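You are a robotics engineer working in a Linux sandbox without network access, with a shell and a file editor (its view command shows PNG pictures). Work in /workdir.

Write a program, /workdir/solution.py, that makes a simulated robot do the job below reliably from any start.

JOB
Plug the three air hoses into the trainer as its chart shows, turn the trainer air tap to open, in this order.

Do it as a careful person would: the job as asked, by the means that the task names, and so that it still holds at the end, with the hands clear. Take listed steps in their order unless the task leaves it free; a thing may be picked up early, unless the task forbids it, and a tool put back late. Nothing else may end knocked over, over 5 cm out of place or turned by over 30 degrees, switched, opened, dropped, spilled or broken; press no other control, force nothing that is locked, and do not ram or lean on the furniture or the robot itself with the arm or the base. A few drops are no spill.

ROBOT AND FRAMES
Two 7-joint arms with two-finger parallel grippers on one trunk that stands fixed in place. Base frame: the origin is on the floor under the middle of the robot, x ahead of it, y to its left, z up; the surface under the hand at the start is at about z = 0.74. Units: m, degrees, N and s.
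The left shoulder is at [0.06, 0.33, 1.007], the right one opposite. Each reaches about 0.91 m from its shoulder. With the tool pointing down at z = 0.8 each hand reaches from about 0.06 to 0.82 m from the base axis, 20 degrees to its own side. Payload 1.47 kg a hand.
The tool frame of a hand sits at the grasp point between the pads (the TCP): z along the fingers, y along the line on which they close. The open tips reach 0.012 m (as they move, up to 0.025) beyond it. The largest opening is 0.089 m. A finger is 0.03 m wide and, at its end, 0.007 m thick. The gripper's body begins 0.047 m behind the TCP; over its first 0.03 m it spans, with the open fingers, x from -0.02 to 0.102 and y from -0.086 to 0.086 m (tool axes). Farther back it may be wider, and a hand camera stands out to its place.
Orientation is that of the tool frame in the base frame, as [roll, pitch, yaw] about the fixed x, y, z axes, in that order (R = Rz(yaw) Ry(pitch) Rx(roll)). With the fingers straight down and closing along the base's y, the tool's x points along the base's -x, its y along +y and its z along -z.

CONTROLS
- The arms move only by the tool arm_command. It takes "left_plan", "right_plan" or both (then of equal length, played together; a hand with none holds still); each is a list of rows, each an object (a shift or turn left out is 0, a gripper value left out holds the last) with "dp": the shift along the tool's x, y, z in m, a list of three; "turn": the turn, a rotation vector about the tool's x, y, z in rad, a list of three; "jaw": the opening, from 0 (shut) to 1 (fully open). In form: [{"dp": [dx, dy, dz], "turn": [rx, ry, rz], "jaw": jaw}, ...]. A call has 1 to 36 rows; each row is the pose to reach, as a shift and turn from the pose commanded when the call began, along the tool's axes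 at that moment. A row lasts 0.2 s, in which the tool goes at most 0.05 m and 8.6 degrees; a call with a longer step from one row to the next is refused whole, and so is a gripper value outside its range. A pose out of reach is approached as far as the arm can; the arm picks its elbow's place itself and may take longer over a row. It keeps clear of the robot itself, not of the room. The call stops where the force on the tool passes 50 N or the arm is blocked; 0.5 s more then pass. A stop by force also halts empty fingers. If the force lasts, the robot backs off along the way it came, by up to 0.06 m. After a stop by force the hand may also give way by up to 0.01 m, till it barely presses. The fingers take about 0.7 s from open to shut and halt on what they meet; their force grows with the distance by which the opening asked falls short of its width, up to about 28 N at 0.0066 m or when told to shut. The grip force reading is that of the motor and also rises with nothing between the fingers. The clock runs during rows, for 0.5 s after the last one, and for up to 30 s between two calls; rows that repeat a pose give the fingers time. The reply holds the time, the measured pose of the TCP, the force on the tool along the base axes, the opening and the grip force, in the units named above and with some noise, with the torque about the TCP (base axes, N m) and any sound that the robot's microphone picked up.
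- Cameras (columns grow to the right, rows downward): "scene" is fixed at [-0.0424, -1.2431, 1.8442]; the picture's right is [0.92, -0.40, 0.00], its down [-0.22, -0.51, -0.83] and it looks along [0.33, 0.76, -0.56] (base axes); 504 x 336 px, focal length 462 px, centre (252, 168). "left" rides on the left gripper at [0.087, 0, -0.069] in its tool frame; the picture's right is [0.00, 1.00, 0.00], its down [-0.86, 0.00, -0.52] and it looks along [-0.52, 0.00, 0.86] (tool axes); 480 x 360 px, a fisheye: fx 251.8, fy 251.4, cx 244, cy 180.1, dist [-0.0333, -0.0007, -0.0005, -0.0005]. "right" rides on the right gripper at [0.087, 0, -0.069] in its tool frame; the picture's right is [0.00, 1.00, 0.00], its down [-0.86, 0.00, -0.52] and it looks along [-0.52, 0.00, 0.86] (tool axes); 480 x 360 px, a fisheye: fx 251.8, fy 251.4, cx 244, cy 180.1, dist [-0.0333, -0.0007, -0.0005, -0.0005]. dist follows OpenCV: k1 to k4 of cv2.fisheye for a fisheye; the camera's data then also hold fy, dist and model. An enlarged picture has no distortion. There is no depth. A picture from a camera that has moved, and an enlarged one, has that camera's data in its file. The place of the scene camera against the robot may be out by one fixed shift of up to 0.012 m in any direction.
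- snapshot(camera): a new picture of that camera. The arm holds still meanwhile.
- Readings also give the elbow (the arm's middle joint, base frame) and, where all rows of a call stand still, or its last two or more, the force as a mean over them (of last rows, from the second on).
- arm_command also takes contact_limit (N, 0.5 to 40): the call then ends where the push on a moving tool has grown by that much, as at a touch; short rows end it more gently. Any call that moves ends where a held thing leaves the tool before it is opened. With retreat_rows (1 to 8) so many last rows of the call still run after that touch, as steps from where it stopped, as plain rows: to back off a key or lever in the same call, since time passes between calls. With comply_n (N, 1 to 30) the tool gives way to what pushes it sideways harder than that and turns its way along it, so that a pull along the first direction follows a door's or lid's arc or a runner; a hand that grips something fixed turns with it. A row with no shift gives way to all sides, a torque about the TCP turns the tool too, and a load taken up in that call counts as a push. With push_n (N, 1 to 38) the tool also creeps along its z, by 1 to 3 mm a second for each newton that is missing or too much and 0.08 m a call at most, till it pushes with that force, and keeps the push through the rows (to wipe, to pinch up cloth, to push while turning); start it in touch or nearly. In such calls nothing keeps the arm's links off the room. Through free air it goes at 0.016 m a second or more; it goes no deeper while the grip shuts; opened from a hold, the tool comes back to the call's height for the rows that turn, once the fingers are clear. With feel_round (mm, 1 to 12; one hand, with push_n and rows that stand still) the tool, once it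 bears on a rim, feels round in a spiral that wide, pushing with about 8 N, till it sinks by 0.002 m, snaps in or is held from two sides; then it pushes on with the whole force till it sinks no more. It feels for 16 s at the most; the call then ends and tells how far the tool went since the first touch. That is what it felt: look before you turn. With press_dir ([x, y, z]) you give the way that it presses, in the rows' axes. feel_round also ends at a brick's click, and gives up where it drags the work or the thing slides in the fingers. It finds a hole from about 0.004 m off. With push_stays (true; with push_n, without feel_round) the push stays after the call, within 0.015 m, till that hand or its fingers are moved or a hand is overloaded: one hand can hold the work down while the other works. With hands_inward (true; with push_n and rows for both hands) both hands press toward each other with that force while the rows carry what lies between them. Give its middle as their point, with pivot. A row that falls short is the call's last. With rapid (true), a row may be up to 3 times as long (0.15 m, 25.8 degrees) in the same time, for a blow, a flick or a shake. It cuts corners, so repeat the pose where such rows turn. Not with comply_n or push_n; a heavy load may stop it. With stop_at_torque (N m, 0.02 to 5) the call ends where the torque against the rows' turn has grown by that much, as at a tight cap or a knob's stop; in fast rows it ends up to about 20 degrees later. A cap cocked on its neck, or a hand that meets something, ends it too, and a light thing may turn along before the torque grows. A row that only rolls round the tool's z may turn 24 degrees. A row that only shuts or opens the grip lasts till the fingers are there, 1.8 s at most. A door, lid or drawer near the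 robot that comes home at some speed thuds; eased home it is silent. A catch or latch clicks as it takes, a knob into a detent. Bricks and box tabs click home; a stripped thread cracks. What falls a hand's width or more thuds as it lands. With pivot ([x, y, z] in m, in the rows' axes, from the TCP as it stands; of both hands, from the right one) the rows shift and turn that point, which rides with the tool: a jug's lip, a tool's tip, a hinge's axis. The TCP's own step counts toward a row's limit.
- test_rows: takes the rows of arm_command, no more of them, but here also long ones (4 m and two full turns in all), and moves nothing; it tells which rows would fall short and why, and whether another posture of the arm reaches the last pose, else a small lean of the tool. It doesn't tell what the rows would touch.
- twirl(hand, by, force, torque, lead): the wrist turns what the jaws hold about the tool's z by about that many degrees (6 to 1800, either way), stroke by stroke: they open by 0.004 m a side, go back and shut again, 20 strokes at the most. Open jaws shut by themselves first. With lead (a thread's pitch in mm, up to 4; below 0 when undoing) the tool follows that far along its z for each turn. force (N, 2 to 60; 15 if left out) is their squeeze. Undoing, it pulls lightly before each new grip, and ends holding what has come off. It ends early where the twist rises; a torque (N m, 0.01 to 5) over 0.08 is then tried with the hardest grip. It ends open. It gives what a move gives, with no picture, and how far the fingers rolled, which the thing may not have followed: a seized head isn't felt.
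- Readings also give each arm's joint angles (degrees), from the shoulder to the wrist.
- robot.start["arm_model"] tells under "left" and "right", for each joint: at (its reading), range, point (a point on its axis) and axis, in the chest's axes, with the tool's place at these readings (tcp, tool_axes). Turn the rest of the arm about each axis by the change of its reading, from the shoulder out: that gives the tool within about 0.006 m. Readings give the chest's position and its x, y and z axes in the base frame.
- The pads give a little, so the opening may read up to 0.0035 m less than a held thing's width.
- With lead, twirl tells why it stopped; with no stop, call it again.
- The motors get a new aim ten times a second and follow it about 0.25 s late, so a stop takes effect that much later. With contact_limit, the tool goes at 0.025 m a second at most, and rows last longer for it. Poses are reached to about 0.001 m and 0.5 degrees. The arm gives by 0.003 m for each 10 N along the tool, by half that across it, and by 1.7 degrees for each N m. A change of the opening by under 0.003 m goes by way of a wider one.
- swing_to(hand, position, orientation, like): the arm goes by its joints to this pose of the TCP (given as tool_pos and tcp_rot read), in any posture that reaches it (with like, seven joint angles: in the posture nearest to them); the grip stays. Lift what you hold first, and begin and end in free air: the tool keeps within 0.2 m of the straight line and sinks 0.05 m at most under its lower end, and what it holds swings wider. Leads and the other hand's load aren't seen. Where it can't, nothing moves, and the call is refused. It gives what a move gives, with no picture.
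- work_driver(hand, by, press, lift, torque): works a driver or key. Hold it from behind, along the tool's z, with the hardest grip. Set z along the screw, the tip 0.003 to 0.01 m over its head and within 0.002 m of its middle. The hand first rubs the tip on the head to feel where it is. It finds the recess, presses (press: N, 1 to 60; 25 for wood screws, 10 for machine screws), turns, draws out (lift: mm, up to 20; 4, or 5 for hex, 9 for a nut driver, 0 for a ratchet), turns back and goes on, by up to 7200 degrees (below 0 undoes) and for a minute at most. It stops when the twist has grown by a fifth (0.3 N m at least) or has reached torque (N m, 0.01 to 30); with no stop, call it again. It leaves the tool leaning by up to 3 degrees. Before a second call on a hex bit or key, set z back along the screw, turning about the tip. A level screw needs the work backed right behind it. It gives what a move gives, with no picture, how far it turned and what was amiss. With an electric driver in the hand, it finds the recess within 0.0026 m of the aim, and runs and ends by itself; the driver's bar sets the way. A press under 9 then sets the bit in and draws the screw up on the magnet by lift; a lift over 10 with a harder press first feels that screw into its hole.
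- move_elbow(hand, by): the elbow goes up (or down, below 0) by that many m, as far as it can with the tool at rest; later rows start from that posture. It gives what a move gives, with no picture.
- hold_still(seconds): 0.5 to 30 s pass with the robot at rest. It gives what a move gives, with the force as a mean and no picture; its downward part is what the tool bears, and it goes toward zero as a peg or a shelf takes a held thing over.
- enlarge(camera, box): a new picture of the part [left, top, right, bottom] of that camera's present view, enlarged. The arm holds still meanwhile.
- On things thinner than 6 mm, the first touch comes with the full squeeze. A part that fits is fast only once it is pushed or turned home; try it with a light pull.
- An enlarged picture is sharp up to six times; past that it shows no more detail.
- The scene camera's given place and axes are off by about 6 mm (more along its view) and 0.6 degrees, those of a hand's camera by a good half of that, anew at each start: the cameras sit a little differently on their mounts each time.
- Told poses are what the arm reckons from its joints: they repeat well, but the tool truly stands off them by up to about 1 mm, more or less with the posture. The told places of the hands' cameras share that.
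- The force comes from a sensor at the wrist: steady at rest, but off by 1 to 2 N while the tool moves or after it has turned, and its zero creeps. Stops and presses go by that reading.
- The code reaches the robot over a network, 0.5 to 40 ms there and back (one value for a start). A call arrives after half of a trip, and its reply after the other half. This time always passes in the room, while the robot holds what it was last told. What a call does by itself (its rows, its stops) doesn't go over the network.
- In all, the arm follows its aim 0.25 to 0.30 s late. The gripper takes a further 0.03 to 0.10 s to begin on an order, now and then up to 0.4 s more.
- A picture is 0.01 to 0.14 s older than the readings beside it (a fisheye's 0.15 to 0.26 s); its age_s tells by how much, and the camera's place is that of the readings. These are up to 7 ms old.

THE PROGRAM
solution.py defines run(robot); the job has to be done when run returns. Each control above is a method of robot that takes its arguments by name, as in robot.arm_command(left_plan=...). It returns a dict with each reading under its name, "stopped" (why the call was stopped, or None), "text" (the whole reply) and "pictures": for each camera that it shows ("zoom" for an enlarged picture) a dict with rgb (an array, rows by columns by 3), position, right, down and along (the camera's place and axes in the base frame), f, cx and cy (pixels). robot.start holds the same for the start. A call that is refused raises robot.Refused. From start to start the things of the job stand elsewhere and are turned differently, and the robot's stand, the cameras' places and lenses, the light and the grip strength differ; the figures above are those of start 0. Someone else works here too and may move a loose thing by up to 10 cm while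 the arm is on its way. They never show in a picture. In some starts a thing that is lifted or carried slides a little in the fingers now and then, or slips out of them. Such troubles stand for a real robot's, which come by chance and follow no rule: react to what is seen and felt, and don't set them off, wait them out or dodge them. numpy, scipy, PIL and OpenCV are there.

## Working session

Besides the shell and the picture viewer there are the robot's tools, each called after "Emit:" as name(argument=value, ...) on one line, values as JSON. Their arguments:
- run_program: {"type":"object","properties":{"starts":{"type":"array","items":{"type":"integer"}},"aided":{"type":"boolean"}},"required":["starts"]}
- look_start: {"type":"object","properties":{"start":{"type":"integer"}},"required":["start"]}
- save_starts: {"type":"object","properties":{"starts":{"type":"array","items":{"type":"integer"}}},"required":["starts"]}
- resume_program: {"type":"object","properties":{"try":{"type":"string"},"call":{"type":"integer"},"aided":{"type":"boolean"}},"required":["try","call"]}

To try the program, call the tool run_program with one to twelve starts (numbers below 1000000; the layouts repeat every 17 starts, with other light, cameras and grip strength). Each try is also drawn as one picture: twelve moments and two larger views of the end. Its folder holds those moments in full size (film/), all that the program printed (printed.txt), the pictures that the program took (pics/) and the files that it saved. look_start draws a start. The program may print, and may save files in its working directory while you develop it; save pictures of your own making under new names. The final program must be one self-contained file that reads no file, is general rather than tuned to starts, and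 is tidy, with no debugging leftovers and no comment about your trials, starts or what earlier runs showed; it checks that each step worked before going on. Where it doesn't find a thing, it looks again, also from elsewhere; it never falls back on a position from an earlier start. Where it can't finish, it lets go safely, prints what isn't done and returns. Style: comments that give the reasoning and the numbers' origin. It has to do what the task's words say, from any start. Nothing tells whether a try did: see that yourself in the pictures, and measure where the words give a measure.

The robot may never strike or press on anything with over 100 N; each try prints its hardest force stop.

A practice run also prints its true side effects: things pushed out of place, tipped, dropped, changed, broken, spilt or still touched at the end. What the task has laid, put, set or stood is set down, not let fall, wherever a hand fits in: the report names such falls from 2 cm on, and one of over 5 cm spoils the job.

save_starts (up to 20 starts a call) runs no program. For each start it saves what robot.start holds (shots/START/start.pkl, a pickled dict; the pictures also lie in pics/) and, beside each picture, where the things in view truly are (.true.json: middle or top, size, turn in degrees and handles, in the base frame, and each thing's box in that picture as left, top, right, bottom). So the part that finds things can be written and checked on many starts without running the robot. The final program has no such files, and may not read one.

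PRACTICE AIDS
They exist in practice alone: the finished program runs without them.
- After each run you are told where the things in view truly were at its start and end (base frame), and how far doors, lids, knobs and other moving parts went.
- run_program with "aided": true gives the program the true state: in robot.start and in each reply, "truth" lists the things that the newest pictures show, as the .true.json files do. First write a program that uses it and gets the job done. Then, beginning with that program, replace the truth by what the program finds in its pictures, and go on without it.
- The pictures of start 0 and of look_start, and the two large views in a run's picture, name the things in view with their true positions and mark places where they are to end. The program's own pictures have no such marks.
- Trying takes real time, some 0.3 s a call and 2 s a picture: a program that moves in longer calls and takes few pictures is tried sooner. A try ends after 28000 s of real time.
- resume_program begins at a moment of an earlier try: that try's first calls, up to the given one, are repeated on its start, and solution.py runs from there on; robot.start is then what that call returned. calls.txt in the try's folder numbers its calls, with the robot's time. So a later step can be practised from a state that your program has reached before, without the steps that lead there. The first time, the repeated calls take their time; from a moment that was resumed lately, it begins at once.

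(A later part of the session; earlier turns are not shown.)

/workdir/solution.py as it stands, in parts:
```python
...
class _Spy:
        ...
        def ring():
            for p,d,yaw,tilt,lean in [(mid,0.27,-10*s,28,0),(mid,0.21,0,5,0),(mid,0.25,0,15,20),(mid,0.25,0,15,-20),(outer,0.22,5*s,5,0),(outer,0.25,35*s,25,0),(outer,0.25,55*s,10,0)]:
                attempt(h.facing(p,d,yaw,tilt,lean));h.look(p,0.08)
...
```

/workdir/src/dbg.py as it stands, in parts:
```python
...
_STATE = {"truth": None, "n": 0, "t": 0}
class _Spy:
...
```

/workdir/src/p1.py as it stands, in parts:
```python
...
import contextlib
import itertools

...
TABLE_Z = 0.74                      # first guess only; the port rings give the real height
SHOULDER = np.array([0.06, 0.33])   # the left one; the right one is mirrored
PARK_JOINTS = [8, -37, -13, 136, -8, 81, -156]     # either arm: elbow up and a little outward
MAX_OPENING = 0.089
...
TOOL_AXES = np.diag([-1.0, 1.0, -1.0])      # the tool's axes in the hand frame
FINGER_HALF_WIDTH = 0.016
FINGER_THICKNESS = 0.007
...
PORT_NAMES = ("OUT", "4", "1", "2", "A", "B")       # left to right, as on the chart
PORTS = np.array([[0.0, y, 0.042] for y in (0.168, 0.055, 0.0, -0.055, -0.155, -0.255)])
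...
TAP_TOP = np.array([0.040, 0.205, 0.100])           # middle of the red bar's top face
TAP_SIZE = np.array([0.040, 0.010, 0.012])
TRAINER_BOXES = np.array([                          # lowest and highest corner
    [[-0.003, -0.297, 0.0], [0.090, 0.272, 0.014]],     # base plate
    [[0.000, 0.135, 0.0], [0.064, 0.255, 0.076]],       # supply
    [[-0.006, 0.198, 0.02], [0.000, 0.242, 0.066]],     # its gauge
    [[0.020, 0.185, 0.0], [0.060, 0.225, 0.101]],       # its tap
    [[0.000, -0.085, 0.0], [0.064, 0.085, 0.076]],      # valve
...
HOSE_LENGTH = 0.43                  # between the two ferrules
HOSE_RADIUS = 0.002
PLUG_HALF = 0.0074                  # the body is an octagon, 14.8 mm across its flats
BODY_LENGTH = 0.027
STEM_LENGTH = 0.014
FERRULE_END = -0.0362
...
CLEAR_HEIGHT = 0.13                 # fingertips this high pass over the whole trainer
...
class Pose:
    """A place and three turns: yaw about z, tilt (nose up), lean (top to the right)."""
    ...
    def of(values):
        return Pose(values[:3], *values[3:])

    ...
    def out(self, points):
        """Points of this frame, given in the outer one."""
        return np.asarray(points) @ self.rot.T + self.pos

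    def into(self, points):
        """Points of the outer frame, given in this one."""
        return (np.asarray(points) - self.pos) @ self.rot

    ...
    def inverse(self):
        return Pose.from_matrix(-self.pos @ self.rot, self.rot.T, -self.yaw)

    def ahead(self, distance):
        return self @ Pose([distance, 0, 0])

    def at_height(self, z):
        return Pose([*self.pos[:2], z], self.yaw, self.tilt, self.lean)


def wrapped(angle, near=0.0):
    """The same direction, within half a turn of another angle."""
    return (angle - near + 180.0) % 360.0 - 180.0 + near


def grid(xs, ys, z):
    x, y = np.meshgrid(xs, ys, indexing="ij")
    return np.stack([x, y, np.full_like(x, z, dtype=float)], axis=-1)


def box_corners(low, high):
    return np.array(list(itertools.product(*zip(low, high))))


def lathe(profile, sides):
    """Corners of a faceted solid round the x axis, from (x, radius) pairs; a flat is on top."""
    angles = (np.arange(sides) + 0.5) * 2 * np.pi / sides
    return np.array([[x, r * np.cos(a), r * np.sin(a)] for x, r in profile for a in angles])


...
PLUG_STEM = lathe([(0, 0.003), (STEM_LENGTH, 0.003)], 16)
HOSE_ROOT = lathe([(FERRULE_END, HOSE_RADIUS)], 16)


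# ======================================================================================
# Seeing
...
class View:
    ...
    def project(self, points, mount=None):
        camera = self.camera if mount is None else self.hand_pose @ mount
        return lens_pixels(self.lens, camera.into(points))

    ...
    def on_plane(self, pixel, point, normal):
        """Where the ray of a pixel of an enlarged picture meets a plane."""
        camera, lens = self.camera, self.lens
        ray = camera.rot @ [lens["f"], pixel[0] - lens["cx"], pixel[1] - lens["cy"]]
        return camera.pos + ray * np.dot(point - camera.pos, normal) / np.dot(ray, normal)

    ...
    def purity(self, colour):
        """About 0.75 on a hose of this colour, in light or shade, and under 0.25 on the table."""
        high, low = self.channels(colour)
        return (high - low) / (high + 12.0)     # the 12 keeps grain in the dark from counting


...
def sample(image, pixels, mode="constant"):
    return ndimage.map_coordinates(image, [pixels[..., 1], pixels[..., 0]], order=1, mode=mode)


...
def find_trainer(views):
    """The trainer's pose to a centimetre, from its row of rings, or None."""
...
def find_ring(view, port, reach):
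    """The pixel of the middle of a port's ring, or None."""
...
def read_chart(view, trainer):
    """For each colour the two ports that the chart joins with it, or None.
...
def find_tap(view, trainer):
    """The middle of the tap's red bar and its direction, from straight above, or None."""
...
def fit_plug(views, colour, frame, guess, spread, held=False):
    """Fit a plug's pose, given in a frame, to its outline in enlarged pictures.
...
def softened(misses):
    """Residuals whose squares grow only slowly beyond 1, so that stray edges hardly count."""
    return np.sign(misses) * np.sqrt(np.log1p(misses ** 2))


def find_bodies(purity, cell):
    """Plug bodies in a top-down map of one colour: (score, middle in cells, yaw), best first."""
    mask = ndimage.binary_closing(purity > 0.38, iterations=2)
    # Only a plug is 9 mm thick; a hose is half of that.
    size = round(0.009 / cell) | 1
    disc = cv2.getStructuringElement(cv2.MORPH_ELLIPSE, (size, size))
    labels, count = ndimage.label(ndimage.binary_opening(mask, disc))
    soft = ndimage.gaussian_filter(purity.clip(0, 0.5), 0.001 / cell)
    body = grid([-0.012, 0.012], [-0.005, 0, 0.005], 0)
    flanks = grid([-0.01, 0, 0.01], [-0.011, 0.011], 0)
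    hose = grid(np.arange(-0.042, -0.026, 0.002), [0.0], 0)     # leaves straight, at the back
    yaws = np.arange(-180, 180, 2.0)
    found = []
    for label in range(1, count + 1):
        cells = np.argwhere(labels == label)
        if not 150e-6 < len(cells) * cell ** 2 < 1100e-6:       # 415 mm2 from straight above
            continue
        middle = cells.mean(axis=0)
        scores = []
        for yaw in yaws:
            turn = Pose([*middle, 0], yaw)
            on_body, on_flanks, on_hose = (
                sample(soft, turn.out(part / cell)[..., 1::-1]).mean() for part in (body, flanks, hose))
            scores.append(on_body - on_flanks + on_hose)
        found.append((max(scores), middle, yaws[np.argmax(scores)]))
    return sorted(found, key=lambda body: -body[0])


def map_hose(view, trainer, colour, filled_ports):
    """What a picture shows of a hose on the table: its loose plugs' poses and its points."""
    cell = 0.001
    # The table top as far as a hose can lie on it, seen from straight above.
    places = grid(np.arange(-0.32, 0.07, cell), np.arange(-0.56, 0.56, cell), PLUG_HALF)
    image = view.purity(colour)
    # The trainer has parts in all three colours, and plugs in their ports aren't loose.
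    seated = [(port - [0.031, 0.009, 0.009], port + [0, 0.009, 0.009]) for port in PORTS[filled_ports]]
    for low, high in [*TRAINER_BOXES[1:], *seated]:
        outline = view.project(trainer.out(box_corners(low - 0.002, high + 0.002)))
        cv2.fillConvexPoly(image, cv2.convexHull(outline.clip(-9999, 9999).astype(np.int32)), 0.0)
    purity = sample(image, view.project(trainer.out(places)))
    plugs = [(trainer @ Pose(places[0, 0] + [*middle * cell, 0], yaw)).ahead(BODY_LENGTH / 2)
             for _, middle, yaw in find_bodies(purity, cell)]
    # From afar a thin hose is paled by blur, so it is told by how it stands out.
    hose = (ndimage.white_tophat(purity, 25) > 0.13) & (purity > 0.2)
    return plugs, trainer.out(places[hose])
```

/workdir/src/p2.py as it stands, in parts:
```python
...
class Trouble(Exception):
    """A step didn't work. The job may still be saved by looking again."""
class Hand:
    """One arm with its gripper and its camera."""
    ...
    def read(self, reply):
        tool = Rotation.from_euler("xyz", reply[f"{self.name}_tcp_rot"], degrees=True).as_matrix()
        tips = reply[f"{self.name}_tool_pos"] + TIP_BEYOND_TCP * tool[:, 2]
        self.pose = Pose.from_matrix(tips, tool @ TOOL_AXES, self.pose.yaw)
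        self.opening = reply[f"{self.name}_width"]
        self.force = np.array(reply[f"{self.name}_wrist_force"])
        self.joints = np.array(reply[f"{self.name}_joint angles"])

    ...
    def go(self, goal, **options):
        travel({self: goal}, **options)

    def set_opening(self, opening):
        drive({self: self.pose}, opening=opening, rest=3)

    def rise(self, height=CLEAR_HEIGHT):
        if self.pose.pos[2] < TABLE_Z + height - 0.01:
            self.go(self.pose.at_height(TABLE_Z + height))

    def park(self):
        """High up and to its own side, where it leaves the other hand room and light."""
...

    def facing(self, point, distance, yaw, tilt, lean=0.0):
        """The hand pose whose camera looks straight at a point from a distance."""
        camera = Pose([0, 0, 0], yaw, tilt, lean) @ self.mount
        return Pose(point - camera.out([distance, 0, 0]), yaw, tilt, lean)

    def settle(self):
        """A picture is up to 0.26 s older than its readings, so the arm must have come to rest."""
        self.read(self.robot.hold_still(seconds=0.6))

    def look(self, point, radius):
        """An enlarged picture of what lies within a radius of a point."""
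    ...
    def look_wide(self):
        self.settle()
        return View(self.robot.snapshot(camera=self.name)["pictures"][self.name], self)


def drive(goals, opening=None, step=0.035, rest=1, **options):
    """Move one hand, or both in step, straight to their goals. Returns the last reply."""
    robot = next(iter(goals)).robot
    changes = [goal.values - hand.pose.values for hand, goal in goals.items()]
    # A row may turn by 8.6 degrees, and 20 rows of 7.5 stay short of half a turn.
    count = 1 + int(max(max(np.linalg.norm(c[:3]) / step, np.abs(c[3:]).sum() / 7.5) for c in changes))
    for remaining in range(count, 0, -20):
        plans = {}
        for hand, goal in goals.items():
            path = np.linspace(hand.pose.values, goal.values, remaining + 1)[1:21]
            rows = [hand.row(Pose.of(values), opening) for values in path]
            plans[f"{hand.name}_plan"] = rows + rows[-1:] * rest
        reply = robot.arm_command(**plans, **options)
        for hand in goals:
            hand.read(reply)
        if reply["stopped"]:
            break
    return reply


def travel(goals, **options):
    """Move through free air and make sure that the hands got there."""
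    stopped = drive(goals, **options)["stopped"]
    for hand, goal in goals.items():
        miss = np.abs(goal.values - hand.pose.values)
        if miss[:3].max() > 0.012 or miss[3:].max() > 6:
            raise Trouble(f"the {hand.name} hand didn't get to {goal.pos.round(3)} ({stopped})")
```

View /workdir/v/a.png

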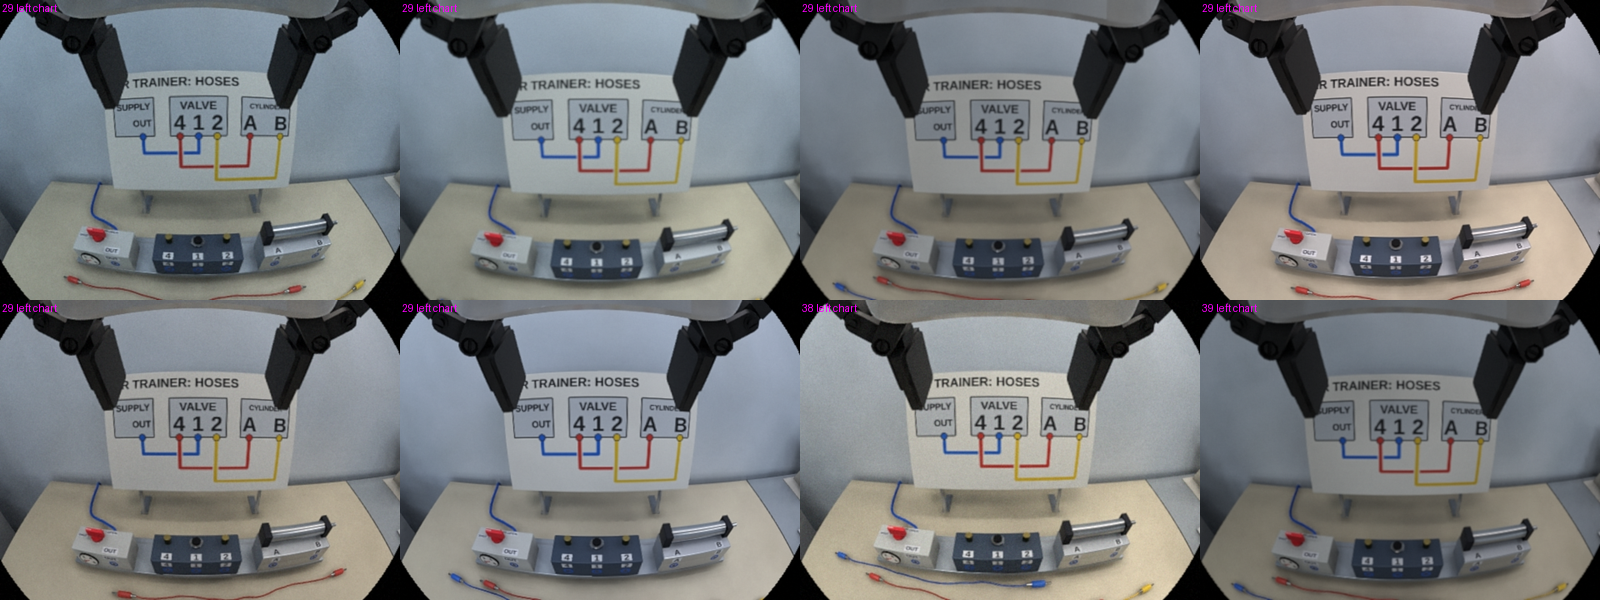

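```bash
cd /workdir && python3 - <<'E'
s=open('src/p1.py').read()
s=s.replace("#GRIP#\n","""CARRY_HEIGHT = 0.054                # a plug's axis this high just passes over a plugged hose
CARRY_DISTANCE = 0.08               # a hand this far from the face passes the seated plugs
GRIP_BEHIND = 0.022                 # fingers this far behind the body's front miss the face by 6 mm
OVER_HOSE = 0.0052                  # fingertips this high close over a loose hose without pinching it
""")
s=s.replace("SHOULDER = np.array([0.06, 0.33])   # the left one; the right one is mirrored\n","")
s=s.replace('''    plugs = [(trainer @ Pose(places[0, 0] + [*middle * cell, 0], yaw)).ahead(BODY_LENGTH / 2)
             for _, middle, yaw in find_bodies(purity, cell)]
''','''    plugs = [(score, (trainer @ Pose(places[0, 0] + [*middle * cell, 0], yaw)).ahead(BODY_LENGTH / 2))
             for score, middle, yaw in find_bodies(purity, cell)]
''').replace("its loose plugs' poses and its points","its loose plugs as (score, pose), and its points")
s=s.replace("return sorted(found, key=lambda body: -body[0])","return found").replace("(score, middle in cells, yaw), best first.","(score, middle in cells, yaw) of each.")
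s+='''

def map_table(views, trainer, filled_ports):
    """For each colour its loose plugs, clearest first, and all points of that colour."""
    plugs, points = {}, {}
    for colour in COLOURS:
        found, parts = zip(*(map_hose(view, trainer, colour, filled_ports) for view in views))
        plugs[colour], points[colour] = [], np.concatenate(parts)
        for _, plug in sorted(sum(found, []), key=lambda item: -item[0]):
            if all(distance(plug.pos, other.pos) > 0.04 for other in plugs[colour]):
                plugs[colour].append(plug)
    return plugs, points


# ======================================================================================
# Choosing a grip
# ======================================================================================
Grip = collections.namedtuple("Grip", "cost pose opening kind")


def gripper_hull(opening):
    """Points on the fingers, their knuckles, the gripper's body and the camera (hand frame)."""
    finger = np.array([(0, 0), (FINGER_THICKNESS, 0), (0.009, 0.018), (0.015, 0.018),
                       (0.017, 0.045), (0.029, 0.055), (0.038, 0.060)]) + [opening / 2, 0]
    outline = np.r_[finger, [(0.062, 0.068), (0.072, 0.074), (0.072, 0.085), (0.05, 0.1), (0.05, 0.15)]]
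    edge = np.linspace(outline[:-1], outline[1:], 4, endpoint=False).reshape(-1, 2)
    sides = [[x * FINGER_HALF_WIDTH, side * y, z] for x in (-1, 0, 1) for side in (-1, 1) for y, z in edge]
    return np.r_[sides, box_corners([-0.11, -0.025, 0.075], [-0.07, 0.025, 0.13])]


def clearance(points, boxes):
    """How far the points keep from the boxes; below zero if one is inside."""
    return np.maximum(boxes[:, :1] - points, points - boxes[:, 1:]).max(axis=2).min()


def seated_boxes(ports):
    corners = np.array([[FERRULE_END, -PLUG_HALF, -PLUG_HALF], [0, PLUG_HALF, PLUG_HALF]])
    return PORTS[ports][:, None] + corners


def loop_points(ports):
    """Where a hose will hang once it is plugged: a U, with a centimetre to either side."""
    left, right = PORTS[ports, 1]
    radius = (left - right) / 2
    bend = FERRULE_END - max(0.0, HOSE_LENGTH - np.pi * radius) / 2
    angles = np.linspace(0, np.pi, 60)
    points = []
    for r in (radius - 0.01, radius, radius + 0.01):
        points += [(bend - r * np.sin(a), r * np.cos(a), 0) for a in angles]
        points += [(x, y, 0) for x in np.arange(bend, 0, 0.005) for y in (-r, r)]
    return np.array(points) + [0, right + radius, 0]


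def fit_to_insert(held):
    """Whether a plug, given in the hand frame, sits in the fingers well enough to be pushed home."""
    slope = np.tan(np.radians(held.tilt))
    depth = held.pos[2] - slope * BODY_LENGTH / 2
    # The blocks reach 34 mm above the ports, and the fingers lean toward them by the plug's tilt.
    gap = held.pos[0] - FINGER_HALF_WIDTH - max(0.0, 0.034 * slope)
    return depth > 0.001 and gap > 0.0005 and held.pos[0] < GRIP_BEHIND + 0.009 and abs(held.tilt) < 15


def plan_grip(plug, trainer, boxes, lying, raised, failed=()):
    """The least awkward way to take a plug from the table, or None if the hand fits nowhere.

    lying and raised are points of other hoses: those flat on the table and those that may
    be at any height. Close to the trainer the hand must lean away from it, and under
    another hose it must take the plug by one end.
    """
    level = Pose([*plug.pos[:2], trainer.pos[2]], plug.yaw)
    lying, raised = (near[np.abs(near[:, :2]).max(axis=1) < 0.08] for near in map(level.into, (lying, raised)))
    on_top = lying[np.all(np.abs(lying[:, :2] + [BODY_LENGTH / 2, 0]) < [0.011, 0.004], axis=1)]
    if len(on_top) > 10:
        raised = np.r_[raised, lying[distance(lying, on_top.mean(axis=0)) < 0.04]]
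    height = max(PLUG_HALF, plug.ahead(-BODY_LENGTH / 2).pos[2] - trainer.pos[2])
    grips = []
    for shift, lean, gap, low in itertools.product(
            (0, -0.006, -0.014, 0.008, 0.016, 0.024, 0.032), range(-25, 26, 5),
            (0.0045, 0.0025), (0.0012, OVER_HOSE)):
        opening = 2 * (PLUG_HALF + gap)
        reach, turn = opening / 2 + FINGER_THICKNESS, np.radians(lean)
        # The lower finger's outer edge stays at the height low; that decides how deep the grip is.
        depth = min(0.005, (height - low - reach * abs(np.sin(turn))) / np.cos(turn))
        if depth < -0.001:
            continue
        held = Pose([GRIP_BEHIND - shift, 0, depth])
        lying_under, raised_under = (
            p[np.all(np.abs(p[:, :2] + held.pos[:2]) < [FINGER_HALF_WIDTH + 0.002, reach + 0.002], axis=1)]
            for p in (lying, raised))
        tip_heights = height - depth / np.cos(turn) + lying_under[:, 1] * np.tan(turn)
        pinched = np.sum(tip_heights < OVER_HOSE - 0.0005)
        cost = (abs(lean) / 10 + abs(shift) / 0.012 + 200 * (0.005 - depth) + 150 * (0.0045 - gap)
                + 3 * (not fit_to_insert(held)) + min(8, pinched / 3) + min(8, len(raised_under)))
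        grips.append((cost, shift, lean, opening, depth))
    for cost, shift, lean, opening, depth in sorted(
            grips, key=lambda grip: grip[0] + 4 * list(failed).count(grip[1:3])):
        pose = level @ Pose([shift - GRIP_BEHIND, 0, height], lean=lean) @ Pose([0, 0, -depth])
        if clearance(trainer.into(pose.out(gripper_hull(opening))), boxes) > 0.002:
            return Grip(cost, pose, opening, (shift, lean))
    return None
'''
s=s.replace('''    seated = [(port - [0.031, 0.009, 0.009], port + [0, 0.009, 0.009]) for port in PORTS[filled_ports]]
    for low, high in [*TRAINER_BOXES[1:], *seated]:''','''    for low, high in [*TRAINER_BOXES[1:], *seated_boxes(filled_ports)]:''')
s=s.replace('''def grid(xs, ys, z):''','''def distance(a, b):
    return np.linalg.norm(np.subtract(a, b), axis=-1)


def grid(xs, ys, z):''')
open('src/p1.py','w').write(s)
s=open('src/p2.py').read()
s=s.replace('''    def settle(self):''','''    def above(self, point, yaw):
        """The hand pose whose camera is straight above a point, with the fingers out of the way."""
        turn = Pose([0, 0, 0], yaw, -15)
        return Pose(point - turn.out(self.mount.pos), yaw, turn.tilt).at_height(TABLE_Z + CLEAR_HEIGHT)

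    def settle(self):''')
s=s.replace("def facing(self, point, distance, yaw","def facing(self, point, span, yaw").replace("camera.out([distance, 0, 0])","camera.out([span, 0, 0])")
open('src/p2.py','w').write(s)
E
cat > src/p3.py <<'E'


# ======================================================================================
# The job
# ======================================================================================
class Job:
    def __init__(self, robot):
        self.robot = robot
        self.hands = self.left, self.right = Hand(robot, "left"), Hand(robot, "right")
        self.trainer = None
        self.wiring = None          # colour: its two ports, the left one first
        self.filled = []            # the ports that hold their plug
        self.tap_open = False
        self.plugs = self.points = None                 # the last map of the table
        self.failed = collections.defaultdict(list)     # grips that didn't work, by hand and colour

    def work(self):
        """Do whatever is still to do."""
        for hand in self.hands:
            hand.park()
        self.trainer = self.trainer or self.search_trainer()
        for hand in self.hands:
            if hand.trainer is None:
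                self.calibrate(hand)
        self.wiring = self.wiring or self.study_chart()
        while colours := self.survey():
            self.connect(self.easiest(colours))
        self.open_tap()

    def left_undone(self):
        if self.wiring is None:
            return ["the trainer or its chart wasn't found, so no hose is plugged", "the air tap isn't open"]
        return [f"the {colour} hose isn't plugged into port {PORT_NAMES[port]}"
                for colour in COLOURS for port in self.empty_ports(colour)
                ] + ["the air tap isn't open"] * (not self.tap_open)

    def empty_ports(self, colour):
        return [port for port in self.wiring[colour] if port not in self.filled]

    # ---- Finding things --------------------------------------------------------------
    def search_trainer(self):
        """Look at the front of the table from low down, where the rings show as rings."""
        for hand, x, y in ((self.right, 0.36, -0.05), (self.left, 0.36, 0.15), (self.right, 0.3, -0.25)):
            drive({hand: Pose([x, y, TABLE_Z + 0.19], 0, 25)}, opening=MAX_OPENING)
            trainer = find_trainer([hand.look([x + 0.19, y + aside, TABLE_Z + PORTS[0, 2]], 0.13)
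                                    for aside in (-0.22, 0, 0.22)])
            hand.park()
            if trainer:
                return trainer
        raise Trouble("the trainer isn't to be seen")

    def calibrate(self, hand):
        """Fit the camera's mount and the trainer's pose to the rings, seen from many sides."""
        valve, outer = PORTS[2], PORTS[:2].mean(axis=0) if hand is self.left else PORTS[4:].mean(axis=0)
        marks = []
        for point, span, yaw, tilt, lean in (
                (outer, 0.25, 55, 10, 0), (outer, 0.25, 35, 25, 0), (outer, 0.22, 5, 5, 0),
                (valve, 0.25, 0, 15, -20), (valve, 0.27, -10, 28, 0), (valve, 0.22, 0, 5, 0),
                (valve, 0.25, 0, 15, 20)):
            point = self.trainer.out(point)
            stance = hand.facing(point, span, self.trainer.yaw + hand.side * yaw, tilt, hand.side * lean)
            drive({hand: stance}, opening=MAX_OPENING)      # a stance not quite reached serves as well
            view = hand.look(point, 0.08)
            for port in PORTS:
                pixel = find_ring(view, self.trainer @ Pose(port), 0.022)
                if pixel is not None:
                    marks.append((view, port, pixel, view.scale(self.trainer.out(port))))
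        hand.park()
        if len(marks) < 12:
            self.trainer = None
            raise Trouble(f"the {hand.name} camera shows too few port rings")
        guess = np.r_[hand.mount.values, self.trainer.values[:4]]
        spread = np.repeat([0.004, 0.4, 0.02, 3.0], [3, 3, 3, 1])

        def misses(change):
            """In millimetres at the ring."""
            mount, trainer = map(Pose.of, np.split(guess + change * spread, [6]))
            return np.concatenate([1000 * (view.project(trainer.out(port), mount) - pixel) / scale
                                   for view, port, pixel, scale in marks])

        change = least_squares(lambda c: np.r_[misses(c), c], np.zeros(10), loss="soft_l1").x
        change = least_squares(lambda c: np.r_[softened(misses(c) / 0.3), c], change).x
        if np.median(np.abs(misses(change))) > 0.6:
            raise Trouble(f"the {hand.name} camera's pictures of the rings disagree")
        hand.mount, hand.trainer = map(Pose.of, np.split(guess + change * spread, [6]))
        self.trainer = hand.trainer

    def study_chart(self):
        for hand, back, height in ((self.right, 0.06, 0.38), (self.left, 0.06, 0.38), (self.right, 0.0, 0.42)):
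            drive({hand: self.trainer @ Pose([-back, -0.02, height], 0, 28)}, opening=MAX_OPENING)
            wiring = (read_chart(hand.look(self.trainer.out([0.17, -0.03, 0.22]), 0.2), self.trainer)
                      or read_chart(hand.look_wide(), self.trainer))
            hand.park()
            if wiring:
                return wiring
        raise Trouble("the chart can't be read")

    def survey(self):
        """Map the table and check the ports. Returns the colours that have a port left to fill."""
        for height, aside in ((0.38, 0.24), (0.44, 0.32)):
            drive({hand: hand.facing(self.trainer.out([-0.06, hand.side * aside, 0]), height,
                                     self.trainer.yaw + hand.side * 10, -15) for hand in self.hands},
                  opening=MAX_OPENING)
            views = [hand.look(self.trainer.out([-0.13, hand.side * y, 0]), 0.18)
                     for hand in self.hands for y in (0.11, 0.37)]
            self.filled = [port for colour in COLOURS for port in self.wiring[colour]
                           if port in self.filled and self.shows_plug(views, colour, port)]
            self.plugs, self.points = map_table(views, self.trainer, self.filled)
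            if all(len(self.plugs[colour]) >= len(self.empty_ports(colour)) for colour in COLOURS):
                break
        for colour in COLOURS:
            del self.plugs[colour][len(self.empty_ports(colour)):]
        return [colour for colour in COLOURS if self.empty_ports(colour)]

    def shows_plug(self, views, colour, port):
        """Another hose may hang across a seated plug, so half of its top is enough."""
        top = self.trainer.out(PORTS[port] + grid(np.linspace(-0.023, -0.004, 6), [-0.003, 0, 0.003], 0))
        return any(np.mean(sample(view.purity(colour), view.project(top)) > 0.35) > 0.5 for view in views)

    # ---- Planning --------------------------------------------------------------------
    def best_grip(self, plug, colour, points, plugged_first=(), failed=(), trainer=None):
        """Plan a grip among the other hoses, as they are or once some more are plugged."""
        trainer = trainer or self.trainer
        lying, raised, ports = [np.empty((0, 3))], [np.empty((0, 3))], list(self.filled)
        for other in set(COLOURS) - {colour}:
            if other in plugged_first:
                raised.append(trainer.out(loop_points(self.wiring[other])))
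                ports += self.wiring[other]
            elif len(self.empty_ports(other)) < 2:
                raised.append(points[other])
            else:
                lying.append(points[other])
                raised += [end.out(PLUG_FOOTPRINT) for end in self.plugs[other]]
        return plan_grip(plug, trainer, np.r_[TRAINER_BOXES, seated_boxes(ports)],
                         np.concatenate(lying), np.concatenate(raised), failed)

    def easiest(self, colours):
        """The hose to begin with, so that neither loose hoses nor loops are much in the way."""
        colours = [colour for colour in colours if len(self.plugs[colour]) == len(self.empty_ports(colour))]
        if not colours:
            raise Trouble("a loose plug isn't to be seen")

        @functools.cache
        def cost(colour, before):
            grips = [self.best_grip(plug, colour, self.points, before) for plug in self.plugs[colour]]
            setbacks = sum(len(self.failed[hand.name, colour]) for hand in self.hands)
            return sum(grip.cost if grip else 30 for grip in grips) + 3 * setbacks * (not before)

        return min(itertools.permutations(colours), key=lambda order: sum(
            cost(colour, frozenset(order[:i])) for i, colour in enumerate(order)))[0]

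    def free_spot(self, plug, colour, other_end):
        """The nearest place for a plug where an upright hand has room all round it."""
        trainer = self.trainer
        spots = trainer.out(grid(np.arange(-0.22, -0.079, 0.005), np.arange(-0.42, 0.42, 0.005), PLUG_HALF))
        spots, middle = spots.reshape(-1, 3), plug.ahead(-GRIP_BEHIND).pos
        others = np.concatenate([self.points[other] for other in COLOURS if other != colour])
        room = cKDTree(others).query(spots, distance_upper_bound=0.04)[0].clip(0, 0.04)
        # The hose may be stretched out already, so the plug moves toward its other end.
        strain = (distance(spots, other_end) - HOSE_LENGTH - 0.03).clip(0)
        spot = spots[np.argmin(distance(spots, middle) - 8 * room + 10 * strain)]
        return Pose(spot, plug.yaw).ahead(GRIP_BEHIND)

    # ---- Taking a plug ---------------------------------------------------------------
    def look_down_at(self, hand, colour, plug):
        """Find a plug again from straight above, following it if it has been moved."""
        hand.rise()
        for _ in range(4):
            middle = plug.ahead(-BODY_LENGTH / 2).pos
            drive({hand: hand.above(middle, wrapped(plug.yaw, 135 * hand.side))}, opening=MAX_OPENING)
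            for radius in (0.07, 0.16):
                view = hand.look(middle, radius)
                plugs, points = map_table([view], hand.trainer, self.filled)
                if plugs[colour]:
                    break
            else:
                break
            found = min(plugs[colour], key=lambda other: distance(other.pos, plug.pos))
            if radius < 0.1 and distance(found.pos, plug.pos) < 0.02:
                return view, Pose(found.pos, wrapped(found.yaw, hand.pose.yaw)), points
            plug = found
        raise Trouble(f"a {colour} plug is no longer where it was")

    def grip(self, hand, colour, plug):
        """Measure a plug on the table and close the fingers on it."""
        overhead, plug, points = self.look_down_at(hand, colour, plug)
        failed, views = self.failed[hand.name, colour], [overhead]

        def measure(spread):
            found, quality = fit_plug(views, colour, Pose([0, 0, 0]), plug, spread)
            grip = self.best_grip(found, colour, points, failed=failed, trainer=hand.trainer)
            if quality < 0.35 or grip is None:
                failed.append(None)
                raise Trouble(f"a {colour} plug can't be made out or reached")
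            return found, grip

        plug, grip = measure([0.005, 0.005, 0.0005, 10, 1, 3])
        hand.go(grip.pose @ Pose([0, 0, CLEAR_HEIGHT]), opening=grip.opening)
        hand.go(grip.pose @ Pose([0, 0, 0.06]))
        drive({hand: grip.pose @ Pose([0, 0, 0.02])}, contact_limit=5)
        # A second picture, from close behind, gives the height and tilt.
        views.append(hand.look(plug.ahead(-BODY_LENGTH / 2).pos, 0.03))
        plug, grip = measure([0.003, 0.003, 0.003, 5, 8, 5])
        failed.append(grip.kind)
        drive({hand: grip.pose @ Pose([0, 0, 0.018])}, opening=grip.opening, contact_limit=5)
        if drive({hand: grip.pose}, step=0.003, contact_limit=4)["stopped"]:
            drive({hand: hand.pose @ Pose([0, 0, 0.001])})
        hand.set_opening(0)
        expected = hand.pose.inverse() @ plug
        hand.held = Pose(expected.pos * [1, 0, 1], 0, expected.tilt)
        self.measure_held(hand, colour)
        failed.pop()

    def measure_held(self, hand, colour):
        """See how the plug sits in the fingers now. The picture also shows what is ahead of it."""
        view = hand.look(hand.pose.out([0.015, 0, 0.011]), 0.034)
        if hand.opening > 0.01:
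            held, quality = fit_plug([view], colour, hand.pose, hand.held,
                                     [0.002, 0.001, 0.002, 1, 8, 3], held=True)
            if quality > 0.4:
                hand.held = Pose(held.pos, held.yaw, held.tilt)
                return view
        raise Trouble(f"the {hand.name} hand doesn't hold the {colour} plug properly")

    def lift(self, hand, height):
        """Raise a plug's axis to a height, along the fingers, which may lean."""
        now = hand.pose.pos[2] + hand.held.pos[2] - hand.trainer.pos[2]
        return hand.pose @ Pose([0, 0, max(0.0, height - now)])

    def set_down(self, hand, spot):
        """Lay the plug on the table and open the fingers."""
        goal = spot @ Pose([-hand.held.pos[0], 0, -min(hand.held.pos[2], 0.005)])
        drive({hand: self.lift(hand, 0.025)}, step=0.01)
        drive({hand: goal.at_height(hand.pose.pos[2])}, step=0.015)
        drive({hand: goal}, step=0.004, contact_limit=4)
        hand.held = None
        hand.set_opening(0.026)

    def take(self, hand, colour, plug, other_end):
        """Get a plug into the fingers, ready to insert. An awkward one is first laid elsewhere."""
        for _ in range(3):
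            self.grip(hand, colour, plug)
            if fit_to_insert(hand.held):
                return
            plug = self.free_spot(hand.pose @ hand.held, colour, other_end)
            self.set_down(hand, plug)
        raise Trouble(f"a {colour} plug can't be taken squarely")

    # ---- Plugging --------------------------------------------------------------------
    def connect(self, colour):
        """Plug a hose in: the left hand serves its left port, the right hand the other."""
        ports = {hand: port for hand, port in zip(self.hands, self.wiring[colour]) if port not in self.filled}
        plugs = sorted(self.plugs[colour], key=lambda plug: -self.trainer.into(plug.pos)[1])
        ends = dict(zip(self.hands, self.trainer.out(PORTS[self.wiring[colour]])))
        ends.update({hand: plug.pos for hand, plug in zip(ports, plugs)})
        self.in_work = colour, ends
        for hand in self.hands:
            hand.park()
        for hand, plug in zip(ports, plugs):
            self.take(hand, colour, plug, ends[self.right if hand is self.left else self.left])
            ends[hand] = (hand.pose @ hand.held).pos
        self.carry({hand: self.lift(hand, CARRY_HEIGHT) for hand in ports})
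        self.carry({hand: self.carrying(hand, *hand.trainer.into(hand.pose.pos)[:2] - [0, 0.01 * hand.side],
                                        hand.pose.yaw) for hand in ports})
        for hand, port in ports.items():
            goals = {hand: self.carrying(hand, 0, PORTS[port, 1], 0)}
            if hand is self.left and self.right in ports:
                # 0.3 m apart the hands are clear of each other and the hose hangs slack.
                goals[self.right] = self.carrying(self.right, -0.1, PORTS[port, 1] - 0.3, -30)
            self.carry(goals)
            self.insert(hand, colour, port)
            hand.park()

    def carrying(self, hand, x, y, yaw):
        return hand.trainer @ Pose([min(x, -CARRY_DISTANCE), y, CARRY_HEIGHT - hand.held.pos[2]], yaw)

    def carry(self, goals):
        travel(goals, step=0.015)

    def insert(self, hand, colour, port):
        """Push a plug into its port till it latches, try it with a light pull, and let go."""
        socket = hand.trainer @ Pose(PORTS[port])
        for force in (18, 22, 26):      # the latch takes 12 to 15 N
            self.carry({hand: socket.ahead(-0.04) @ hand.held.inverse()})
            view = self.measure_held(hand, colour)
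            if not fit_to_insert(hand.held):
                raise Trouble(f"the {colour} plug has slid in the fingers")
            pixel = find_ring(view, socket, 0.003)
            if pixel is not None:
                socket = Pose(view.on_plane(pixel, socket.pos, socket.rot[:, 0]), socket.yaw)
            self.carry({hand: socket.ahead(-STEM_LENGTH - 0.003) @ hand.held.inverse()})
            way = TOOL_AXES @ hand.held.rot[:, 0]
            reply = drive({hand: hand.pose}, rest=11, push_n=force, press_dir=way.tolist(), feel_round=4)
            short = -socket.into(hand.pose.out(hand.held.pos))[0]
            latched = "snap" in str(reply.get("heard")) or short < 0.0015
            if latched and drive({hand: Pose.of(hand.pose.values - np.r_[0.01 * socket.rot[:, 0], 0, 0, 0])},
                                 step=0.001, contact_limit=5)["stopped"]:
                hand.held = None
                hand.set_opening(0.028)
                self.filled.append(port)
                return
        raise Trouble(f"the {colour} plug doesn't latch in port {PORT_NAMES[port]}")

    # ---- The tap ---------------------------------------------------------------------
    def open_tap(self):
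        """Shut, the bar lies along the face; a quarter turn clockwise opens the tap."""
        hand, trainer = self.left, self.left.trainer
        self.right.park()
        hand.park()
        top = trainer.out(TAP_TOP)
        for yaw in (45, 20, 70, 45):
            drive({hand: hand.above(top, trainer.yaw + yaw).at_height(top[2] + 0.07)}, opening=MAX_OPENING)
            bar = find_tap(hand.look(top, 0.04), trainer)
            if bar is None:
                continue
            to_turn = (bar.yaw - trainer.yaw + 45) % 180 - 45
            if to_turn < 4:
                self.tap_open = True
                return
            # The fingertips stay 3 mm above the bar's foot.
            hold = Pose([*bar.pos[:2], top[2] - TAP_SIZE[2] + 0.003], trainer.yaw + to_turn)
            hand.go(hold.at_height(top[2] + 0.015), opening=0.028)
            drive({hand: hold}, step=0.004, contact_limit=5)
            hand.set_opening(0)
            drive({hand: Pose(hand.pose.pos, trainer.yaw - 1)}, turn_step=3, stop_at_torque=1.0)
            hand.set_opening(0.028)
            hand.go(hand.pose.at_height(top[2] + 0.04))
        raise Trouble("the air tap isn't seen to be open")

    def let_go(self):
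        """Lay down whatever is held and take the hands out of the way."""
        for hand in self.hands:
            hand.settle()
            if hand.held and hand.opening > 0.003:
                colour, ends = self.in_work
                other = self.right if hand is self.left else self.left
                other_end = other.pose.pos if other.held else ends[other]
                spot = self.free_spot(hand.pose @ hand.held, colour, other_end)
                ends[hand] = spot.pos
                self.set_down(hand, spot)
            elif hand.opening < 0.02:
                hand.held = None
                hand.set_opening(0.022)
        for hand in self.hands:
            hand.park()


def run(robot):
    job = Job(robot)
    for _ in range(10):
        try:
            job.work()
            break
        except (Trouble, robot.Refused) as trouble:
            print(f"Looking again: {trouble}.")
        finally:
            with contextlib.suppress(Trouble, robot.Refused):
                job.let_go()
    for step in job.left_undone():
        print(f"Not done: {step}.")
E
python3 - <<'E'
s=open('/workdir/src/p1.py').read()
s=s.replace("HOSE_ROOT = lathe([(FERRULE_END, HOSE_RADIUS)], 16)\n","""HOSE_ROOT = lathe([(FERRULE_END, HOSE_RADIUS)], 16)
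PLUG_FOOTPRINT = np.array([[x, y, 0] for x in np.arange(FERRULE_END, STEM_LENGTH, 0.002)
                           for y in ((-0.006, 0, 0.006) if -BODY_LENGTH < x < 0 else (0,))])
""").replace("import itertools","import functools\nimport itertools")
open('/workdir/src/p1.py','w').write(s)
s=open('/workdir/src/p2.py').read()
s=s.replace("step=0.035, rest=1,","step=0.035, turn_step=7.5, rest=1,").replace("np.abs(c[3:]).sum() / 7.5)","np.abs(c[3:]).sum() / turn_step)")
open('/workdir/src/p2.py','w').write(s)
E
cat > src/dbg2.py <<'E'
def _mm(p): return None if p is None else (p.values*[1e3,1e3,1e3,1,1,1]).round(1).tolist()
def _note(*a):
    with open("notes.txt","a") as f: print(_STATE["n"], _STATE["t"], *a, file=f)
def _wrap(owner, name, after):
    f = owner[name] if isinstance(owner, dict) else getattr(owner, name)
    def g(*a, **k):
        t0=_time.process_time(); r = f(*a, **k); after(r, _time.process_time()-t0, *a, **k); return r
    if isinstance(owner, dict): owner[name] = g
    else: setattr(owner, name, g)
def _true(colour, pose):
    c = pose.ahead(-0.012).pos
    T = [t for t in _STATE["truth"] or [] if t["name"] == colour + " hose plug"]
    if not T: return ""
    t = min(T, key=lambda t: distance(t["centre"], c)); return f"err {((c-t['centre'])*1e3).round(1)} true tilt {t['tilt']}"
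_wrap(globals(), "fit_plug", lambda r, t, views, colour, frame, *a, **k: _note("  fit", len(views), colour, k, _mm(r[0]), round(r[1], 2), _true(colour, frame @ r[0])))
_wrap(globals(), "find_tap", lambda r, t, v, tr: _note("tap", _mm(r and tr.inverse() @ r)))
_wrap(globals(), "find_ring", lambda r, t, v, port, reach: reach < 0.01 and _note("  ring", None if r is None else (port.into(v.on_plane(r, port.pos, port.rot[:, 0]))*1e3).round(1)))
_wrap(globals(), "drive", lambda r, t, goals, **k: (r["stopped"] or r.get("heard") or "push_n" in k or "out of reach" in r["text"]) and _note("  drive", {a: b for a, b in k.items() if a in ("push_n", "contact_limit", "stop_at_torque")}, [(h.name, _mm(g.inverse() @ h.pose), h.force.tolist()) for h, g in goals.items()], str(r["stopped"])[:70], r.get("heard"), [l for l in r["text"].split("\n") if "out of reach" in l or "first touch" in l]))
_wrap(Job, "best_grip", lambda r, t, job, plug, colour, *a, **k: "failed" in k and _note("  grip", colour, "at", (job.trainer.into(plug.pos)*1e3).round(), r and (round(r.cost, 1), r.kind, round(r.opening, 4), "tip", round((r.pose.pos[2]-k["trainer"].pos[2])*1e3, 1))))
_wrap(Job, "calibrate", lambda r, t, job, h: _note("calibrated", h.name, _mm(h.mount), _mm(h.trainer), round(t, 1)))
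_wrap(Job, "survey", lambda r, t, job: _note("survey", job.filled, {c: [np.round(_mm(job.trainer.inverse() @ p))[[0, 1, 3]].tolist() for p in P] for c, P in job.plugs.items()}, round(t, 1)))
_wrap(Job, "easiest", lambda r, t, *a: _note("NEXT", r, round(t, 1)))
_wrap(Job, "free_spot", lambda r, t, job, *a: _note("  SPOT", _mm(job.trainer.inverse() @ r)))
_wrap(Job, "insert", lambda r, t, job, h, c, p: _note("INSERTED", c, p))
_run = run
def print(*a, **k):
    import builtins
    builtins.print(*a, **k)
    if "file" not in k: _note("PRINT", *a)
def run(robot): _run(_Spy(robot))
E
cat > mk.sh <<'E'
#!/bin/bash
cd /workdir
if [ "$1" = final ]; then cat src/p[0-9].py > solution.py; else cat src/p[0-9].py src/dbg.py src/dbg2.py "$@" > solution.py; fi
python3 -c "import solution" && wc -l solution.py
E
chmod +x mk.sh; ./mk.sh
```

```text
1102 solution.py
```

Emit:
run_program(starts=[0,7,12], aided=true)

```text
start 0: the program ran to its end; ended at 462 s after 326 calls; force stops 0; side effects: none; picture: runs/009_start0/film.png
truly, at the start (base frame, m): blue air hose middle [0.383, 0.18, 0.743]; blue hose plug middle [0.362, 0.418, 0.747], turned 5.0 degrees; blue hose plug middle [0.401, -0.058, 0.747], turned 5.0 degrees; red air hose middle [0.483, 0.107, 0.743]; red hose plug middle [0.485, 0.346, 0.747], turned -1.0 degrees; red hose plug middle [0.477, -0.132, 0.747], turned -1.0 degrees; yellow air hose middle [0.391, -0.066, 0.743]; yellow hose plug middle [0.35, 0.169, 0.747], turned 10.0 degrees; yellow hose plug middle [0.43, -0.302, 0.747], turned 10.0 degrees; trainer air tap middle [0.576, 0.275, 0.828], turned to -0.0 degrees (shut 0.0, open 90.0)
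truly, at the end (base frame, m): blue air hose middle [0.408, 0.126, 0.76]; blue hose plug middle [0.524, 0.238, 0.782], turned -89.0 degrees; blue hose plug middle [0.524, 0.07, 0.782], turned 90.0 degrees; red air hose middle [0.406, 0.019, 0.759]; red hose plug middle [0.524, 0.125, 0.782], turned -90.0 degrees; red hose plug middle [0.524, -0.085, 0.782], turned 91.0 degrees; yellow air hose middle [0.413, -0.058, 0.762]; yellow hose plug middle [0.524, 0.015, 0.782], turned -90.0 degrees; yellow hose plug middle [0.524, -0.185, 0.782], turned 90.0 degrees; trainer air tap middle [0.576, 0.275, 0.828], turned to 90.0 degrees (shut 0.0, open 90.0); blue valve middle [0.383, -0.608, 0.771], turned -90.0 degrees; red valve middle [0.487, -0.608, 0.771], turned -90.0 degrees; blue valve middle [0.383, -0.658, 0.771], turned -90.0 degrees; valve board middle [0.435, -0.658, 0.744], turned -90.0 degrees; blanking block middle [0.487, -0.658, 0.761], turned -90.0 degrees
truly, parts that move: trainer air tap turns from 0 (shut) to 90 (open) degrees: -0 at the start, -0 to 90 on the way, 90 at the end; gauge needle turns from 0 (shut) to 243 (open) degrees: -0 at the start, -0 to -0 on the way, -0 at the end
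Looking again: the blue plug has slid in the fingers.

start 7: the program ran to its end; ended at 382 s after 265 calls; force stops 0; side effects: none; picture: runs/009_start7/film.png
truly, at the start (base frame, m): blue air hose middle [0.328, 0.03, 0.743]; blue hose plug middle [0.319, 0.269, 0.747], turned -1.0 degrees; blue hose plug middle [0.316, -0.207, 0.747], turned -9.0 degrees; red air hose middle [0.375, 0.108, 0.743]; red hose plug middle [0.345, 0.345, 0.747], turned 7.0 degrees; red hose plug middle [0.402, -0.13, 0.747], turned 7.0 degrees; yellow air hose middle [0.313, -0.043, 0.744]; yellow hose plug middle [0.273, 0.19, 0.747], turned 7.0 degrees; yellow hose plug middle [0.356, -0.275, 0.747], turned 2.0 degrees; trainer air tap middle [0.476, 0.275, 0.828], turned to -0.0 degrees (shut 0.0, open 90.0)
truly, at the end (base frame, m): blue air hose middle [0.346, 0.105, 0.758]; blue hose plug middle [0.424, 0.238, 0.782], turned -90.0 degrees; blue hose plug middle [0.424, 0.07, 0.783], turned 91.0 degrees; red air hose middle [0.357, 0.018, 0.771]; red hose plug middle [0.424, 0.125, 0.782], turned -90.0 degrees; red hose plug middle [0.424, -0.085, 0.782], turned 90.0 degrees; yellow air hose middle [0.366, -0.108, 0.758]; yellow hose plug middle [0.424, 0.015, 0.782], turned -90.0 degrees; yellow hose plug middle [0.424, -0.185, 0.783], turned 91.0 degrees; trainer air tap middle [0.476, 0.275, 0.828], turned to 90.0 degrees (shut 0.0, open 90.0); red valve middle [0.387, -0.608, 0.771], turned -90.0 degrees; blue valve middle [0.283, -0.608, 0.771], turned -90.0 degrees; blanking block middle [0.387, -0.658, 0.761], turned -90.0 degrees; blue valve middle [0.283, -0.658, 0.771], turned -90.0 degrees; valve board middle [0.335, -0.658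, 0.744], turned -90.0 degrees; red valve middle [0.387, -0.708, 0.771], turned -90.0 degrees
truly, parts that move: trainer air tap turns from 0 (shut) to 90 (open) degrees: -0 at the start, -0 to 90 on the way, 90 at the end; gauge needle turns from 0 (shut) to 243 (open) degrees: -0 at the start, -0 to -0 on the way, -0 at the end

start 12: the program ran to its end; ended at 646 s after 443 calls; force stops 0; side effects: none; picture: runs/009_start12/film.png
truly, at the start (base frame, m): blue air hose middle [0.565, 0.174, 0.743]; blue hose plug middle [0.57, 0.413, 0.747], turned -1.0 degrees; blue hose plug middle [0.559, -0.065, 0.747], turned -1.0 degrees; red air hose middle [0.515, 0.055, 0.743]; red hose plug middle [0.539, 0.293, 0.747], turned -6.0 degrees; red hose plug middle [0.488, -0.182, 0.747], turned -6.0 degrees; yellow air hose middle [0.46, -0.077, 0.743]; yellow hose plug middle [0.434, 0.161, 0.747], turned 6.0 degrees; yellow hose plug middle [0.483, -0.315, 0.747], turned 6.0 degrees; trainer air tap middle [0.626, 0.225, 0.828], turned to -0.0 degrees (shut 0.0, open 90.0)
truly, at the end (base frame, m): blue air hose middle [0.528, 0.088, 0.757]; blue hose plug middle [0.574, 0.188, 0.783], turned -90.0 degrees; blue hose plug middle [0.574, 0.02, 0.783], turned 90.0 degrees; red air hose middle [0.456, -0.03, 0.759]; red hose plug middle [0.574, 0.075, 0.782], turned -90.0 degrees; red hose plug middle [0.574, -0.135, 0.782], turned 90.0 degrees; yellow air hose middle [0.462, -0.123, 0.758]; yellow hose plug middle [0.573, -0.035, 0.781], turned -92.0 degrees; yellow hose plug middle [0.574, -0.235, 0.782], turned 90.0 degrees; trainer air tap middle [0.626, 0.225, 0.828], turned to 90.0 degrees (shut 0.0, open 90.0);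 blue valve middle [0.433, -0.658, 0.771], turned -90.0 degrees; order parts tray middle [0.318, 0.76, 0.904], turned -90.0 degrees; red valve middle [0.537, -0.658, 0.771], turned -90.0 degrees; blue valve middle [0.433, -0.708, 0.771], turned -90.0 degrees
truly, parts that move: trainer air tap turns from 0 (shut) to 90 (open) degrees: -0 at the start, -0 to 90 on the way, 90 at the end; gauge needle turns from 0 (shut) to 243 (open) degrees: -0 at the start, -0 to -0 on the way, -0 at the end
Looking again: the right hand doesn't hold the blue plug properly.
Looking again: the right hand doesn't hold the blue plug properly.
Looking again: the right hand doesn't hold the blue plug properly.
```

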